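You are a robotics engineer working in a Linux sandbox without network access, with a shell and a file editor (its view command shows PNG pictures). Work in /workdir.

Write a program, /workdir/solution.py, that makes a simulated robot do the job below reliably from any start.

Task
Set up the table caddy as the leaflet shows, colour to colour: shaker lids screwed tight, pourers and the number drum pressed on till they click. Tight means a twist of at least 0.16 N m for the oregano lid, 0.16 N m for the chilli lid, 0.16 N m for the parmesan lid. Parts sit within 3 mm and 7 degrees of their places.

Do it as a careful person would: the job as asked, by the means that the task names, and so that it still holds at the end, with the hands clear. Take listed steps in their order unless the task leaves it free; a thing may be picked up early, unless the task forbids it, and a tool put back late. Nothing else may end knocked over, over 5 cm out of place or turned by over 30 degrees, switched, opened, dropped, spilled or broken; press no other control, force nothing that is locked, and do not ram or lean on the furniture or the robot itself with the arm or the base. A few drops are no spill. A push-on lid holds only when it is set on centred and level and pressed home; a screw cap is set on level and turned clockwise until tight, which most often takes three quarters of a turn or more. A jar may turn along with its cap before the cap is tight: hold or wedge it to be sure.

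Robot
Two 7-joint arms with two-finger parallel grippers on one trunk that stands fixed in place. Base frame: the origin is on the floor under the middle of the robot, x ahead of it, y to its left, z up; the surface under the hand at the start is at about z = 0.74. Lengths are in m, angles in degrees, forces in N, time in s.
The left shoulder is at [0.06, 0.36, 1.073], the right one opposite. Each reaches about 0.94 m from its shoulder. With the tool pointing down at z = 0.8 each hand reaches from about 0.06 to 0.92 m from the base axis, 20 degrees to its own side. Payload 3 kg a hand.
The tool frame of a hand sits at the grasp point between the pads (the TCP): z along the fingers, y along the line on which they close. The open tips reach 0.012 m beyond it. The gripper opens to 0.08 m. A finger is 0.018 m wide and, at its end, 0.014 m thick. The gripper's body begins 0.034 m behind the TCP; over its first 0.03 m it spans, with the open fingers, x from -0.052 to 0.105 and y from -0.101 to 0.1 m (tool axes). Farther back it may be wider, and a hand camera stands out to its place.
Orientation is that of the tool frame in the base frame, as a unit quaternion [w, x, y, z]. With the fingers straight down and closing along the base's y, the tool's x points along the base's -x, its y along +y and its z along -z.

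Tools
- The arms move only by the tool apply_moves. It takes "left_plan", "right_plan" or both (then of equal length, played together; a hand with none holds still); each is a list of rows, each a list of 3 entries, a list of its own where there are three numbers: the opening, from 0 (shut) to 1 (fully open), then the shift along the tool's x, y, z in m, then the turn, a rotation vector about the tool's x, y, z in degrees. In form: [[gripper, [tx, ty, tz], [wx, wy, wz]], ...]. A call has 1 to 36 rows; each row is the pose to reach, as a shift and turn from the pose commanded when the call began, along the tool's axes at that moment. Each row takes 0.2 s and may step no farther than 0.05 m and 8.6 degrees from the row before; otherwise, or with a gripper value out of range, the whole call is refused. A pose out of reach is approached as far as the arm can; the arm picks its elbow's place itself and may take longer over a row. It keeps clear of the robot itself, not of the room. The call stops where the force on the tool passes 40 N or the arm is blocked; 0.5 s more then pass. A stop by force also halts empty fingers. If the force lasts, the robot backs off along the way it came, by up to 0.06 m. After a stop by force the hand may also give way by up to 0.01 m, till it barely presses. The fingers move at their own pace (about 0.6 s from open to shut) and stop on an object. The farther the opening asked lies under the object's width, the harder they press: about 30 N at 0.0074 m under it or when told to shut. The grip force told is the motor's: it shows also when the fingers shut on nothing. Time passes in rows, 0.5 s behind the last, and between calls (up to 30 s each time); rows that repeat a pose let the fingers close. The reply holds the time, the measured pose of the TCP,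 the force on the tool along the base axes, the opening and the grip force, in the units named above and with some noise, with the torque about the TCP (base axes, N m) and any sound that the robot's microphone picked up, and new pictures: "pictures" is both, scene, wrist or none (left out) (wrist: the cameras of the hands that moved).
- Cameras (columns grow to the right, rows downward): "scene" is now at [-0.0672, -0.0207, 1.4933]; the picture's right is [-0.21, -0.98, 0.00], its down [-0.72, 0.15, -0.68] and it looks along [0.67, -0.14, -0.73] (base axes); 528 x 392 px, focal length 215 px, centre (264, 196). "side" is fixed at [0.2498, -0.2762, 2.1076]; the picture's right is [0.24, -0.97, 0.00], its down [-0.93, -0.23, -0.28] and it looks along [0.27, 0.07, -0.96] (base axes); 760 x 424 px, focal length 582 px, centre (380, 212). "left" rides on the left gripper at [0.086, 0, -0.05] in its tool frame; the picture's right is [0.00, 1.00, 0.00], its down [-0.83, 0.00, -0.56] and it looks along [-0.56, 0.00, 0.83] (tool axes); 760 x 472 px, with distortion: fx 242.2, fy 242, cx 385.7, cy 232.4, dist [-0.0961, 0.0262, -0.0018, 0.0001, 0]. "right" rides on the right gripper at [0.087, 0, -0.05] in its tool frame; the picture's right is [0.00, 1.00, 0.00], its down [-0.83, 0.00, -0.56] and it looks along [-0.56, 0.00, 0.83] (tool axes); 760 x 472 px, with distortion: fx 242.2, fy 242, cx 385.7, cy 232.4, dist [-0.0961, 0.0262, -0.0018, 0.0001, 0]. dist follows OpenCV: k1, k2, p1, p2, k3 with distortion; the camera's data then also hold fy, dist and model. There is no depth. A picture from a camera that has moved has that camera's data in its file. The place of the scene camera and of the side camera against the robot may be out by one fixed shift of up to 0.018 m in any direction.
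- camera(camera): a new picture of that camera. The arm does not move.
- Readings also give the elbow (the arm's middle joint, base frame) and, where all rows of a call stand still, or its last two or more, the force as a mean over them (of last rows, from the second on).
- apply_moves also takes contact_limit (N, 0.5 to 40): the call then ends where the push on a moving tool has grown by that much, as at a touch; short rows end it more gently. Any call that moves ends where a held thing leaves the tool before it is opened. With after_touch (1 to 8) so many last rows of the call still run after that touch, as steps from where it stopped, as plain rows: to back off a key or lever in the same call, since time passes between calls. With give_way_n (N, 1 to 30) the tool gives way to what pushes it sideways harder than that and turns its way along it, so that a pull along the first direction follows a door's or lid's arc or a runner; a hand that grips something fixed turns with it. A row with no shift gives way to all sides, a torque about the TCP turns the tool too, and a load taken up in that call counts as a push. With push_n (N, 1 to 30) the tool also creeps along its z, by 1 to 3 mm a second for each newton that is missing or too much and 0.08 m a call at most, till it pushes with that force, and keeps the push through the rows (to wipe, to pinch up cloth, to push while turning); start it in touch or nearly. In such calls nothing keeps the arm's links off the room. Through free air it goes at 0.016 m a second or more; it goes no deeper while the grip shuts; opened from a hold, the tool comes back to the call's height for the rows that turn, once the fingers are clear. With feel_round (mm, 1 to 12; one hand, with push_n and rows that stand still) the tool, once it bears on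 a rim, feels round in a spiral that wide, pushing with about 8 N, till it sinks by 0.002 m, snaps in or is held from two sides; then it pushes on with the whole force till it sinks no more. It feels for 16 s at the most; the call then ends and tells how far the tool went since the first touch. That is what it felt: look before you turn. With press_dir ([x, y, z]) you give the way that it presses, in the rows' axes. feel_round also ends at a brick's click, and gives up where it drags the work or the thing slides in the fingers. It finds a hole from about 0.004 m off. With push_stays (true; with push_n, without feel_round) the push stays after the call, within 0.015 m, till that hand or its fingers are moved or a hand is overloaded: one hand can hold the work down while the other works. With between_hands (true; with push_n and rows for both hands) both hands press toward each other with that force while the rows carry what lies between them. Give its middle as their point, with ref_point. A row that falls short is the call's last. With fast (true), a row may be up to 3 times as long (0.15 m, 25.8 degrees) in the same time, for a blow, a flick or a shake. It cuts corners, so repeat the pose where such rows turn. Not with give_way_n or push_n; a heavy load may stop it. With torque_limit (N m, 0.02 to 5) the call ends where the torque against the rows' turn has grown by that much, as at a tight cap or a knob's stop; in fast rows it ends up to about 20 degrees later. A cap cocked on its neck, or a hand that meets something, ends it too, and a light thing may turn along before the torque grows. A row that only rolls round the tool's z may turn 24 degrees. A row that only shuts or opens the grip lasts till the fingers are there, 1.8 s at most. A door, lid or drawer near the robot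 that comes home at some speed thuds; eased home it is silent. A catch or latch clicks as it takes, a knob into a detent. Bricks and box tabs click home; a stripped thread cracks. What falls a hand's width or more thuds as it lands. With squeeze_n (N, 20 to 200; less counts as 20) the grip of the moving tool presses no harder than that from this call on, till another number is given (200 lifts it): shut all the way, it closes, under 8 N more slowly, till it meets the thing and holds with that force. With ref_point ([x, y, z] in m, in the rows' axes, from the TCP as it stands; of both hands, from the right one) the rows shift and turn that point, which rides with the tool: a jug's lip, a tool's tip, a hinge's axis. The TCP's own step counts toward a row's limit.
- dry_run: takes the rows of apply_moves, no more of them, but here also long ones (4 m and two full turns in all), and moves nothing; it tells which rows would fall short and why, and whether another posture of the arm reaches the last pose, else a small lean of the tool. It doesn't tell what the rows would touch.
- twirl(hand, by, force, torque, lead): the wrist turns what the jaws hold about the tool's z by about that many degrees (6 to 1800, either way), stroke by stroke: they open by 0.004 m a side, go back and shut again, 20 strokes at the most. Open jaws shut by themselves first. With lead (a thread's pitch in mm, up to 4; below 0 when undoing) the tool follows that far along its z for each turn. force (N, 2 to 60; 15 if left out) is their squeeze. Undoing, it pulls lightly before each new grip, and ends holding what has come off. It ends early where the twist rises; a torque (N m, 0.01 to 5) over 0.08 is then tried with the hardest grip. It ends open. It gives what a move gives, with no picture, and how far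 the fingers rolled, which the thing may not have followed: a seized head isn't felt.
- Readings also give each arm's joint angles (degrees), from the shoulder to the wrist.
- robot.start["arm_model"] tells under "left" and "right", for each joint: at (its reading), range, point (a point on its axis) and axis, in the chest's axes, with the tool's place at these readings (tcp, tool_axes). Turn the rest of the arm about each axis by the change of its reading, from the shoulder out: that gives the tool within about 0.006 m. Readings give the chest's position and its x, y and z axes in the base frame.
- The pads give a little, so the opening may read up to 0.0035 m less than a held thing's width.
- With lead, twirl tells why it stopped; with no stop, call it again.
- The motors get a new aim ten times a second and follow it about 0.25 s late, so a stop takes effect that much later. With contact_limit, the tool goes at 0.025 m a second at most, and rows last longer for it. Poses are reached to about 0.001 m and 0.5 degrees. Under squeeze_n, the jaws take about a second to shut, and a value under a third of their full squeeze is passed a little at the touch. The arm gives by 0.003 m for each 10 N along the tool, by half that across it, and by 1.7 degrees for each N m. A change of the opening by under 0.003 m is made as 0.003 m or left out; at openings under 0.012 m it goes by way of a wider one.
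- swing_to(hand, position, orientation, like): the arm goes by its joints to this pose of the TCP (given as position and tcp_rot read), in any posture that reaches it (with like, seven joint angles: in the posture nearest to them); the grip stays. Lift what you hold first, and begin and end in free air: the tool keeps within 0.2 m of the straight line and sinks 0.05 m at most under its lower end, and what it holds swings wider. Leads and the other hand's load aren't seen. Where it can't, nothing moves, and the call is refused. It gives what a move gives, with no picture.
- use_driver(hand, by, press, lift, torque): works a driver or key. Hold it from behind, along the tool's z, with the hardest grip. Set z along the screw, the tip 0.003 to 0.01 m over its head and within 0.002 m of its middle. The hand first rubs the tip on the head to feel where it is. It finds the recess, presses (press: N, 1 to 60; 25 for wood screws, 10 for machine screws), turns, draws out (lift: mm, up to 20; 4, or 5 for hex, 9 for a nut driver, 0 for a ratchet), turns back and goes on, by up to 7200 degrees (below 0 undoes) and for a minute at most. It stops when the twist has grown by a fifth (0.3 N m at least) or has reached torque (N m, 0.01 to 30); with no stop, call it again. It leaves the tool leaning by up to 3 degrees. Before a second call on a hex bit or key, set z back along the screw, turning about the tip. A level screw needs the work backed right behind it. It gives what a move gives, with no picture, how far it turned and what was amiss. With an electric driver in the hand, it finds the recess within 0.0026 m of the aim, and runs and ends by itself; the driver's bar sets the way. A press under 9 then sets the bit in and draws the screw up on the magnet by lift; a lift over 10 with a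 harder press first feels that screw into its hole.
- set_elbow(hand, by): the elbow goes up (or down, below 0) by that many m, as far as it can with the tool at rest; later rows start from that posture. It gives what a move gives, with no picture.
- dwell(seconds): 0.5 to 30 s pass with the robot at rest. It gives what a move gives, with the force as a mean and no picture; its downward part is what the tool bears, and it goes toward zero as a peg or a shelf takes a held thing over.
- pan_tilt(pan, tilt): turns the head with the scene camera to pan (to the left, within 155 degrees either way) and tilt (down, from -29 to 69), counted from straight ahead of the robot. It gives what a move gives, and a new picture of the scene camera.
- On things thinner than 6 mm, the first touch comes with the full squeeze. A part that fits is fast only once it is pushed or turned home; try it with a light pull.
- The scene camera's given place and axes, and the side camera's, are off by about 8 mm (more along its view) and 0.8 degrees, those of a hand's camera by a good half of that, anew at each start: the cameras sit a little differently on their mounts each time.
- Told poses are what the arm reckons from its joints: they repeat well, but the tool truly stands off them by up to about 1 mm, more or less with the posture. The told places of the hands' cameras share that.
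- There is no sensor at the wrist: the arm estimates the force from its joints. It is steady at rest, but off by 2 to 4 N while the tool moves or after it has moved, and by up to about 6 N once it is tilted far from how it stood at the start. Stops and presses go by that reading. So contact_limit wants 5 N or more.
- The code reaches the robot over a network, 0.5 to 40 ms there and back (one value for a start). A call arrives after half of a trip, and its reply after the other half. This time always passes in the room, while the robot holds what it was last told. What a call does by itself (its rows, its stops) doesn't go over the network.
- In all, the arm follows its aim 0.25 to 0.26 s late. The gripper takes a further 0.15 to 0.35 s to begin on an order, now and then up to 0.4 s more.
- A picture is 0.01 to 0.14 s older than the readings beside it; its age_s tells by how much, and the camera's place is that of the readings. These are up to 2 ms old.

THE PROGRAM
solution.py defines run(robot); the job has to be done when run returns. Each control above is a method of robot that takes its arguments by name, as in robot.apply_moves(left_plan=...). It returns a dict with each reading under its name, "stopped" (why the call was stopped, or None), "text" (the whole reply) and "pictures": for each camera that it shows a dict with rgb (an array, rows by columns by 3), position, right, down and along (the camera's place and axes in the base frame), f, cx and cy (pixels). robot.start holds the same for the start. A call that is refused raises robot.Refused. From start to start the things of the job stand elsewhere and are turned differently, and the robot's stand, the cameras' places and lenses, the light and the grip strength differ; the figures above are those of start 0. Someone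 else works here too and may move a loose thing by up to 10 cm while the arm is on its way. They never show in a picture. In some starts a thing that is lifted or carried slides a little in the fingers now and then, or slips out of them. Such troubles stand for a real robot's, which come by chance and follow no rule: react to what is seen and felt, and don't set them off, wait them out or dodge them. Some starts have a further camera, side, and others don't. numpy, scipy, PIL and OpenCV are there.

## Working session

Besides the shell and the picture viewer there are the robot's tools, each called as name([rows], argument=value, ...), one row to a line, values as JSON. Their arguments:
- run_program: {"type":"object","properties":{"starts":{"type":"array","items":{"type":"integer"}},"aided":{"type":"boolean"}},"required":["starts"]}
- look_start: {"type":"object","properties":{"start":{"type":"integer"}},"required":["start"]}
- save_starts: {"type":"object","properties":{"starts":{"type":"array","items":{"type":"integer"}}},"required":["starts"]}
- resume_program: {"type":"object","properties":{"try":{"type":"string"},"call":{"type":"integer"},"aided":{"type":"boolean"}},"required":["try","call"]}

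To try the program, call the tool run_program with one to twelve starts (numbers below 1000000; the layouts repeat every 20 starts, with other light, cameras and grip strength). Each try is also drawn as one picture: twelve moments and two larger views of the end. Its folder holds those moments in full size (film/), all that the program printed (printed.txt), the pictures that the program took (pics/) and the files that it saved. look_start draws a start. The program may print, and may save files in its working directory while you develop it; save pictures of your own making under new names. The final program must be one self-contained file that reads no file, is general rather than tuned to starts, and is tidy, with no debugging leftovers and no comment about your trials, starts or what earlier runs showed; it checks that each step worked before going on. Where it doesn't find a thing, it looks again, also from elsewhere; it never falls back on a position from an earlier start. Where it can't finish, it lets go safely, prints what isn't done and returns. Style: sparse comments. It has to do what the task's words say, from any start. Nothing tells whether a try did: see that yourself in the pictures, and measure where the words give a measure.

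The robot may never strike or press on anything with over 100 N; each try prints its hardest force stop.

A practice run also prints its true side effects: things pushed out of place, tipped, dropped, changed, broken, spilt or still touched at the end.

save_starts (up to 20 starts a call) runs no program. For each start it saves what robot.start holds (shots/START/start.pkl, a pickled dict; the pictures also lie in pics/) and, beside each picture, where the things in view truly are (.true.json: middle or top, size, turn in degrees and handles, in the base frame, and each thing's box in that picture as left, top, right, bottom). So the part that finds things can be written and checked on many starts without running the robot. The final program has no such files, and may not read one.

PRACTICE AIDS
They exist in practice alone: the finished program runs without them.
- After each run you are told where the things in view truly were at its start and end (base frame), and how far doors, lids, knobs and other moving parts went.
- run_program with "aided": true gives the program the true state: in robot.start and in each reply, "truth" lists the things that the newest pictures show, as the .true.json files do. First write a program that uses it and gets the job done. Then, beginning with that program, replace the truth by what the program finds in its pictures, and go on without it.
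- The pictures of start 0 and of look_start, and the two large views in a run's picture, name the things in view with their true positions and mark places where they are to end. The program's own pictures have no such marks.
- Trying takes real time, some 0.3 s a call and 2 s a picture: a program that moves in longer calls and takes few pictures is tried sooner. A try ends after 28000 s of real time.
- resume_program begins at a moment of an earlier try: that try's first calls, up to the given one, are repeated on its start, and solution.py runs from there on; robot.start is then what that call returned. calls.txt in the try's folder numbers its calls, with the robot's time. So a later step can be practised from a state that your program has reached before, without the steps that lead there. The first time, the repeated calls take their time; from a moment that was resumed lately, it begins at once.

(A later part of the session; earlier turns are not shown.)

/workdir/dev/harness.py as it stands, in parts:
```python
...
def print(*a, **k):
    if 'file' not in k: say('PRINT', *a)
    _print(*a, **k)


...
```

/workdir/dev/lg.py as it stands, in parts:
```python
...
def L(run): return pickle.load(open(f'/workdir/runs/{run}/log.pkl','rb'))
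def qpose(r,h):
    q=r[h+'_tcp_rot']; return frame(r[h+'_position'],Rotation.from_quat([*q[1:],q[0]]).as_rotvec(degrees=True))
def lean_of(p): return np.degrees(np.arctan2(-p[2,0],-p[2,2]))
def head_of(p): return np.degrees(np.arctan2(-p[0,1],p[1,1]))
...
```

```bash
cd /workdir && grep -A34 -m1 "===== oregano lid" runs/017_start0/dev.txt | grep -E "lower|shaker|load" | cut -c1-150; grep -A40 -m1 "===== toothpick" runs/017_start4/dev.txt | grep -E "lower|caddy|load|grasp" | cut -c1-150;  grep -A60 "===== number post" runs/017_start8/dev.txt | grep -B30 -m1 "===== number drum" | grep -E "lower|caddy|load|grasp|pick" | cut -c1-150; python3 dev/lg.py 017_start4 444 447 oregano toothp | cut -c1-200
```

```text
[370 547s]    load 0.79/53 [-0.   0.2 -0.   0.   0.   0. ] [-0.2 -0.   0. ] tilt 0.3/0
[372 548s]    load 0.77/53 [-0.1  0.1  0.1  0.  -0.1 -0. ] [ 0.2  0.5 -0.1] tilt 0.3/0
[372 548s]    shaker 0.34/138 moved [ 0.  -0.1  0. ] [ 0.9  1.6 -0.2] tilt 0.0/0
[374 552s]   lower h=6.1 stop dev [ 0.4 -0. ] F [-2.2  1.4  1.1] true off x 0.8 y 2.1 z 0.831 tilt 0
[376 552s]    load 0.79/53 [-0.   0.1  0.1 -0.  -0.1  0. ] [ 0.2 -0.4  0.2] tilt 0.3/0
[376 552s]    shaker 0.41/70 moved [ 0.  -0.1  0. ] [ 0.8  1.5 -0.1] tilt 0.0/0
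[378 555s]   lower h=6.1 stop dev [ 0.5 -0.1] F [-2.2  1.3  0.5] true off x -0.6 y 2.2 z 0.831 tilt 0
[380 556s]    load 0.83/53 [-0.   0.2  0.1 -0.  -0.1 -0. ] [ 0.2 -0.4 -0.2] tilt 0.2/0
[380 556s]    shaker 0.47/70 moved [ 0.  -0.1  0. ] [ 0.7  1.3 -0.1] tilt 0.0/0
[382 558s]   lower h=6.3 stop dev [ 0.6 -0.2] F [-1.2  1.   0.4] true off x 1.5 y 1.3 z 0.831 tilt 0
[384 559s]    load 0.79/53 [-0.1  0.1  0.2 -0.  -0.1 -0. ] [-0.1  0.2 -0.6] tilt 0.1/0
[384 559s]    shaker 0.50/70 moved [-0.  -0.1  0. ] [ 0.6  1.2 -0.1] tilt 0.0/0
[386 561s]   lower h=0.1 stop dev [0.4 0.9] F [-2.9  0.2 -0.3] true off x 0.0 y 0.0 z 0.825 tilt 0
[435 654s]   grasp [-0.8  0.   0. ] tilt 0.3/0 seen 0.60/70 [-0.5  0.1 -2.  -0.   1.   0. ]
[438 657s]    load 0.66/70 [ 0.6 -0.1 -0.3  0.  -0.1  0. ] [-0.1  0.2 -0.6] tilt 0.2/0
[438 657s]    caddy 0.35/51 moved [ 0.  0. -0.] [-3.3 -0.2 -0.4] tilt 0.0/0
[440 659s]    load 0.81/70 [ 0.7 -0.1 -0.2 -0.  -0.4  0. ] [-0.8  0.1 -0.3] tilt 0.1/0
[440 659s]    caddy 0.38/55 moved [0. 0. 0.] [-3.3 -0.2 -0.4] tilt 0.0/0
[442 661s]   lower h=18.0 stop dev [0.5 0.2] F [-0.2  1.   1.5] true off x -1.6 y -2.4 z 0.802 tilt 0
[444 662s]    load 0.81/70 [ 0.7 -0.1 -0.2  0.  -0.4 -0. ] [-0.9 -0.3 -0.5] tilt 0.2/0
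[444 662s]    caddy 0.19/26 moved [0. 0. 0.] [-3.3 -0.2 -0.4] tilt 0.0/0
[446 664s]   lower h=18.2 stop dev [-0.1 -0.1] F [-0.4  1.2  0.5] true off x -3.7 y -1.6 z 0.802 tilt 0
[448 665s]    load 0.81/70 [ 0.7 -0.1 -0.2  0.  -0.5  0. ] [ 0.  -0.2  0. ] tilt 0.2/0
[448 665s]    caddy 0.22/27 moved [0. 0. 0.] [-3.3 -0.2 -0.3] tilt 0.0/0
[450 668s]   lower h=0.1 stop dev [ 1.  -0.4] F [3.  2.2 0.1] true off x -0.2 y -1.0 z 0.784 tilt 0
[455 677s] PRINT The caddy is set up.
[149 206s]  pick number post left cost 4.6 lean -25>65 head -97>0
[160 220s]   grasp [ 0.2 -0.3 -0. ] tilt 90.0/90 seen 0.99/120 [ 1.6  0.1  1.2 -0.  -1.2  0. ]
[165 227s]    load 0.86/120 [-0.3 -0.1  0.5  0.   0.2  0. ] [-1.2  0.3 -1. ] tilt 0.3/0
[165 227s]    caddy 0.00/0 moved [0. 0. 0.] [-0.6 -0.  -0.5] tilt 0.0/0
[167 228s]    load 0.78/119 [-0.8 -0.2  0.6 -0.   0.2 -0. ] [-1.6  0.1 -1. ] tilt 0.3/0
[167 228s]    load 0.78/119 [-0.9 -0.2  0.7  0.   0.2 -0. ] [-1.6  0.1 -1. ] tilt 0.3/0
[167 228s]    caddy 0.04/23 moved [ 0.  -0.1 -0. ] [-0.6 -0.1 -0.5] tilt 0.0/0
[169 231s]   lower h=17.2 stop dev [ 0.2 -0.1] F [-0.9  0.5  2.4] true off x -1.0 y -0.0 z 0.837 tilt 0
[171 232s]    load 0.77/120 [-0.8 -0.2  0.7  0.   0.2 -0. ] [-1.4  0.3 -0.6] tilt 0.3/0
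[171 232s]    load 0.76/119 [-0.9 -0.2  0.7  0.   0.1 -0. ] [-1.4  0.3 -0.6] tilt 0.3/0
[171 232s]    caddy 0.00/23 moved [0. 0. 0.] [-0.6 -0.  -0.5] tilt 0.0/0
[173 234s]   lower h=17.6 stop dev [0.5 0.2] F [-2.7 -1.2  4. ] true off x -2.0 y -0.0 z 0.837 tilt 0
[175 235s]    load 0.73/119 [-0.9 -0.2  0.7 -0.   0.   0. ] [-1.2  0.5 -0.4] tilt 0.3/0
[175 235s]    load 0.73/119 [-0.9 -0.2  0.7 -0.   0.   0. ] [-1.2  0.5 -0.4] tilt 0.3/0
[175 235s]    caddy 0.04/24 moved [ 0. -0. -0.] [-0.6 -0.  -0.5] tilt 0.0/0
[177 238s]   lower h=-0.4 stop dev [-0.1 -0.5] F [-3.5 -0.7  2.2] true off x 0.0 y -0.0 z 0.819 tilt 0
444 camera right 
        oregano shaker [0.642, -0.097, 0.789] yaw 173.0 tilt 11
        toothpick dispenser [0.633, 0.095, 0.812] yaw -143.0 tilt 0
        oregano lid [0.637, -0.093, 0.823] yaw 6.0 tilt 11
445 apply_moves right 1 rows last 0.00 [-0.     0.     0.006] [-0. -0. -0.] {} -> [0.631 0.094 0.824] lean 10 head -137 w 0.031 F [-1.1, 1.3, 0.2] q [  36.   57.    4.   65.   -4.   68. -182.] 
        oregano shaker [0.642, -0.097, 0.789] yaw 173.0 tilt 11
        toothpick dispenser [0.632, 0.094, 0.806] yaw -143.0 tilt 0
        oregano lid [0.637, -0.093, 0.823] yaw 6.0 tilt 11
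446 apply_moves right 12 rows last 0.00 [ 0.006 -0.     0.031] [-0.  0. -0.] {'contact_limit': 7} -> [0.631 0.094 0.82 ] lean 10 head -137 w 0.031 F [-0.4, 1.2, 0.5] q [  36.   58.    4.   65.   -4.  
        oregano shaker [0.646, -0.101, 0.786] yaw 172.0 tilt 0
        toothpick dispenser [0.632, 0.094, 0.802] yaw -143.0 tilt 0
        oregano lid [0.645, -0.1, 0.821] yaw 5.0 tilt 0
447 apply_moves right 2 rows last 0.00 [-0.002  0.    -0.01 ] [-0. -0. -0.] {} -> [0.631 0.094 0.83 ] lean 10 head -137 w 0.031 F [-0.4, 1.5, -0.9] q [  36.   56.    4.   65.   -5.   69. -182.] 
        oregano shaker [0.646, -0.101, 0.786] yaw 172.0 tilt 0
        toothpick dispenser [0.631, 0.094, 0.811] yaw -143.0 tilt 0
        oregano lid [0.646, -0.101, 0.821] yaw 5.0 tilt 0
```

```bash
cd /workdir && cat > /tmp/g2.py <<'E'
exec(open('/workdir/dev/lg.py').read())
def show(run,a,b,nm):
    for n,name,kw,r in L(run)['log']:
        if a<=n<=b and name!='camera':
            h=kw.get('hand') or ('left' if 'left_plan' in kw else 'right'); p=qpose(r,h); T={t['name']:t for t in r['truth']}
            print(n,name[:5],kw.get('push_n',''),(p[:3,3]*1e3).round(1),f'{lean_of(p):.0f}/{head_of(p):.0f}','F',r[h+'_contact_force'],[(T[k]['centre'],T[k]['yaw'],T[k]['tilt']) for k in (nm+' lid',nm+' shaker') if k in T],T.get('table caddy',{}).get('centre'))
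if __name__=='__main__': show(sys.argv[1],int(sys.argv[2]),int(sys.argv[3]),sys.argv[4])
E
python3 /tmp/g2.py 017_start4 400 428 oregano | cut -c1-220
```

```text
400 apply  [ 644.  -100.6  847. ] -30/15 F [-3.9, -1.0, 23.5] [([0.646, -0.1, 0.824], -143.0, 1), ([0.646, -0.1, 0.786], -74.0, 1)] [0.592, -0.005, 0.753]
401 apply 30 [644.6 -99.2 845.8] -30/-70 F [-3.2, 4.7, 27.6] [([0.646, -0.101, 0.824], 133.0, 0), ([0.646, -0.101, 0.786], -75.0, 0)] [0.592, -0.005, 0.753]
402 apply  [ 642.7 -100.6  847.6] -30/-70 F [0.7, 2.4, 0.1] [([0.646, -0.1, 0.824], 132.0, 0), ([0.646, -0.1, 0.786], -75.0, 0)] [0.592, -0.005, 0.753]
403 apply  [ 644.7 -101.4  846.4] -30/15 F [-5.9, -2.6, 27.6] [([0.647, -0.099, 0.824], 132.0, 1), ([0.646, -0.1, 0.786], -75.0, 1)] [0.592, -0.005, 0.753]
404 apply 30 [644.1 -98.5 845.3] -30/-70 F [-7.4, 4.1, 29.0] [([0.647, -0.1, 0.823], 47.0, 1), ([0.646, -0.1, 0.786], -76.0, 1)] [0.592, -0.005, 0.753]
405 apply  [ 642.5 -100.5  846.8] -30/-70 F [-0.4, 1.6, -0.2] [([0.646, -0.1, 0.823], 47.0, 0), ([0.646, -0.1, 0.786], -76.0, 0)] [0.592, -0.005, 0.753]
406 apply  [ 644.5 -101.3  845.5] -30/15 F [-7.3, -3.2, 27.4] [([0.647, -0.1, 0.823], 47.0, 1), ([0.647, -0.1, 0.786], -76.0, 1)] [0.592, -0.005, 0.753]
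407 apply 30 [644.1 -98.7 844.5] -30/-70 F [-7.1, 5.4, 31.3] [([0.647, -0.101, 0.822], -38.0, 1), ([0.647, -0.101, 0.786], -76.0, 0)] [0.593, -0.005, 0.753]
408 apply  [ 643.3 -101.4  846.2] -30/-70 F [0.1, 2.2, 0.7] [([0.646, -0.1, 0.822], -39.0, 0), ([0.646, -0.1, 0.786], -77.0, 0)] [0.593, -0.005, 0.753]
409 apply  [ 644.6 -100.8  844.9] -29/15 F [-5.6, -2.9, 26.2] [([0.647, -0.099, 0.822], -39.0, 1), ([0.647, -0.1, 0.786], -77.0, 1)] [0.593, -0.005, 0.753]
410 apply 30 [644.4 -98.6 843.8] -30/-70 F [-5.4, 6.0, 28.1] [([0.647, -0.101, 0.821], -124.0, 0), ([0.647, -0.1, 0.786], -77.0, 0)] [0.593, -0.005, 0.753]
411 apply  [ 642.7 -100.6  845.7] -30/-70 F [-1.2, 3.6, 0.4] [([0.646, -0.1, 0.822], -124.0, 0), ([0.646, -0.1, 0.786], -78.0, 0)] [0.593, -0.005, 0.753]
412 apply  [ 644.4 -101.7  844.3] -30/15 F [-6.9, -2.2, 25.5] [([0.647, -0.099, 0.822], -124.0, 1), ([0.647, -0.1, 0.786], -78.0, 1)] [0.593, -0.005, 0.753]
413 apply 30 [644.1 -98.1 843.2] -30/-70 F [-7.6, 6.2, 28.9] [([0.647, -0.101, 0.821], 151.0, 1), ([0.647, -0.101, 0.786], -78.0, 0)] [0.593, -0.005, 0.753]
414 apply  [ 642.7 -101.   844.7] -30/-70 F [-1.8, 3.6, -0.7] [([0.646, -0.103, 0.822], 151.0, 2), ([0.646, -0.102, 0.787], -78.0, 2)] [0.593, -0.005, 0.753]
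415 apply  [ 644.9 -100.9  843.6] -29/15 F [-7.1, -2.9, 25.9] [([0.648, -0.1, 0.821], 150.0, 1), ([0.647, -0.1, 0.786], -78.0, 1)] [0.593, -0.005, 0.753]
416 apply 30 [ 648.  -104.7  842.8] -29/-70 F [0.0, -3.5, 27.9] [([0.645, -0.099, 0.82], 96.0, 0), ([0.645, -0.099, 0.786], -98.0, 0)] [0.593, -0.005, 0.753]
417 apply  [ 642.5 -101.2  843.2] -30/-70 F [-0.2, 2.7, -0.1] [([0.646, -0.1, 0.821], 95.0, 0), ([0.646, -0.1, 0.786], -98.0, 0)] [0.593, -0.005, 0.753]
418 apply  [ 645.5 -100.3  843.1] -30/15 F [-5.6, -1.3, 29.4] [([0.647, -0.099, 0.821], 95.0, 1), ([0.646, -0.099, 0.786], -98.0, 1)] [0.593, -0.005, 0.753]
419 apply 30 [ 648.6 -105.5  842.7] -30/-70 F [0.4, -4.7, 31.4] [([0.645, -0.1, 0.82], 41.0, 0), ([0.645, -0.1, 0.786], -152.0, 0)] [0.593, -0.005, 0.753]
420 apply  [ 643.1 -100.9  843.3] -30/-70 F [-1.8, 1.9, -0.3] [([0.646, -0.1, 0.821], 41.0, 0), ([0.646, -0.1, 0.786], -152.0, 0)] [0.593, -0.005, 0.753]
421 apply  [ 644.7 -100.7  843.2] -30/15 F [-4.6, -2.6, 29.0] [([0.647, -0.099, 0.821], 41.0, 1), ([0.647, -0.099, 0.786], -152.0, 1)] [0.593, -0.005, 0.753]
422 apply 30 [ 649.5 -107.1  842.7] -29/-70 F [2.7, -5.7, 28.7] [([0.645, -0.099, 0.82], 2.0, 0), ([0.645, -0.099, 0.786], 169.0, 0)] [0.593, -0.005, 0.753]
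423 apply  [ 645.1 -102.   845.9] -30/-70 F [2.5, 1.8, 3.8] [([0.641, -0.095, 0.822], 4.0, 6), ([0.644, -0.098, 0.788], 170.0, 6)] [0.593, -0.005, 0.753]
424 apply  [645.7 -98.  844.3] -30/15 F [1.9, 2.2, 30.3] [([0.638, -0.091, 0.823], 7.0, 11), ([0.642, -0.096, 0.789], 174.0, 11)] [0.593, -0.005, 0.753]
425 apply  [640.8 -99.9 859.7] -30/15 F [-0.2, 1.9, -0.4] [([0.637, -0.093, 0.823], 7.0, 11), ([0.642, -0.097, 0.789], 173.0, 11)] [0.593, -0.005, 0.753]
426 apply  [640.4 -99.1 925. ] -30/15 F [-0.2, 2.3, 2.1] [([0.637, -0.093, 0.823], 7.0, 11), ([0.642, -0.097, 0.789], 173.0, 11)] [0.593, -0.005, 0.753]
427 swing  [ 701.1 -329.9  924.1] 10/170 F [-0.8, 2.8, 0.5] [([0.637, -0.093, 0.823], 7.0, 11), ([0.642, -0.097, 0.789], 173.0, 11)] [0.593, -0.005, 0.753]
```

```bash
cd /workdir && cat > dev/lids.py <<'E'
exec(open('/workdir/dev/lg.py').read())
for run in sorted(os.listdir('/workdir/runs')):
    if run[:3] not in sys.argv[1:] or not os.path.exists(f'/workdir/runs/{run}/log.pkl'): continue
    groups=[]; last=-9
    for n,name,kw,r in L(run)['log']:
        if kw.get('push_n')==30 and (kw.get('left_plan') or kw.get('right_plan'))[0][0]>0:
            h='left' if 'left_plan' in kw else 'right'; p=qpose(r,h)
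            if n-last>8: groups.append([])
            last=n; T={t['name']:t for t in r.get('truth',[])}
            lid=min((k for k in T if k.endswith('lid')),key=lambda k:np.linalg.norm(T[k]['centre']-p[:3,3]),default=None)
            rel=T[lid]['yaw']-T[lid[:-3]+'shaker']['yaw'] if lid and lid[:-3]+'shaker' in T else np.nan
            groups[-1].append((p[:3,3]*1e3,rel,np.linalg.norm(kw[h+'_plan'][-1][2]),lean_of(p),r['stopped'],lid,T[lid]['tilt'] if lid else 0))
    for g in groups:
        ref=np.median([x[0] for x in g[1:4]],0); rel=-np.unwrap([x[1] for x in g],period=360); rel-=rel[0]
        print(run[4:],(g[0][5] or '')[:3],f'lean {g[0][3]:.0f} x{g[-1][2]:.0f}',' '.join(f"{r:.0f}/{g[0][0][2]-x[0][2]:.1f}/{np.linalg.norm((x[0]-ref)[:2]):.1f}"+'!'*bool(x[4])+(f't{x[6]}' if x[6]>2 else '') for r,x in list(zip(rel,g))[-6:]))
E
python3 dev/lids.py 017
```

```text
start0 chi lean -40 x80 237/1.8/0.8 311/2.3/0.5 391/3.2/0.8 466/3.7/1.1 536/4.1/1.7 540/3.6/3.7
start0 par lean 30 x75 393/3.5/1.3 437/3.9/1.6 491/4.1/1.4 530/4.5/1.3 540/4.7/1.8 539/4.6/2.3
start0 ore lean -41 x90 268/2.4/0.9 358/3.1/0.6 447/3.8/1.6 533/4.8/2.0 540/4.6/1.3 540/4.6/3.8
start11 chi lean 19 x65 346/3.0/1.7 408/3.8/1.5 469/4.2/1.2 528/4.9/1.3 541/5.0/5.7 540/4.8/2.4
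start11 par lean 19 x65 317/1.5/1.1t5 381/2.9/1.0 422/2.6/0.9t5 488/4.0/1.2 540/4.3/2.4 540/3.4/1.6t5
start11 ore lean 29 x85 248/2.4/0.5 333/3.0/0.9 417/3.7/1.7 500/4.7/1.5 540/5.0/0.6 539/5.0/1.2
start2 chi lean 29 x70 348/3.0/1.6 417/3.6/1.3 487/4.0/0.3 541/4.9/2.0 541/4.8/0.2 540/4.8/3.1
start2 par lean 30 x70 277/2.0/1.0 346/2.7/1.1 415/3.3/1.8 482/3.8/1.1 540/4.5/2.2 540/2.8/3.8!
start2 ore lean 29 x80 316/2.8/0.9 396/3.6/0.7 475/4.2/1.4 540/4.8/0.9 540/4.7/4.0 540/4.8/2.6
start4 chi lean 29 x70 342/3.2/0.2 411/3.9/0.7 480/4.3/1.5 533/4.9/2.4 541/5.4/5.0 541/5.1/2.1
start4 par lean 30 x70 339/2.7/0.4 409/3.6/1.1 475/4.0/0.7 534/4.6/1.3 540/4.6/1.5 540/4.5/1.4
start4 ore lean -29 x85 335/3.3/0.7 420/4.0/0.6 504/4.6/1.2 539/5.0/6.5 540/5.1/7.5 540/5.1/9.3
start8 chi lean -40 x55 329/3.0/1.1 384/3.3/1.0 439/4.0/1.2 494/4.3/1.1 535/4.8/1.0 541/4.0/2.6
start8 par lean -40 x65 324/2.9/1.2 389/3.3/1.0 453/4.0/1.1 517/4.5/0.4 540/4.3/3.7 540/3.4/4.2t6
start8 ore lean -41 x90 268/2.1/0.8 358/2.3/0.7 446/3.4/1.7 534/4.1/1.2 540/4.0/3.0 539/4.2/2.8
start9 chi lean 39 x75 298/2.5/0.6 371/3.1/2.1 443/3.6/1.4 511/4.3/0.9 540/4.4/2.5 541/3.4/8.4t3
start9 par lean 31 x70 277/2.3/0.4 346/2.8/0.7 414/3.3/0.5 482/3.9/0.6 538/4.5/0.4 540/4.3/3.7
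start9 ore lean 10 x65 92/0.2/2.0 97/0.3/2.3 101/0.3/1.9t3 105/0.4/2.6 108/0.2/1.8t3 110/0.0/2.2t3
```

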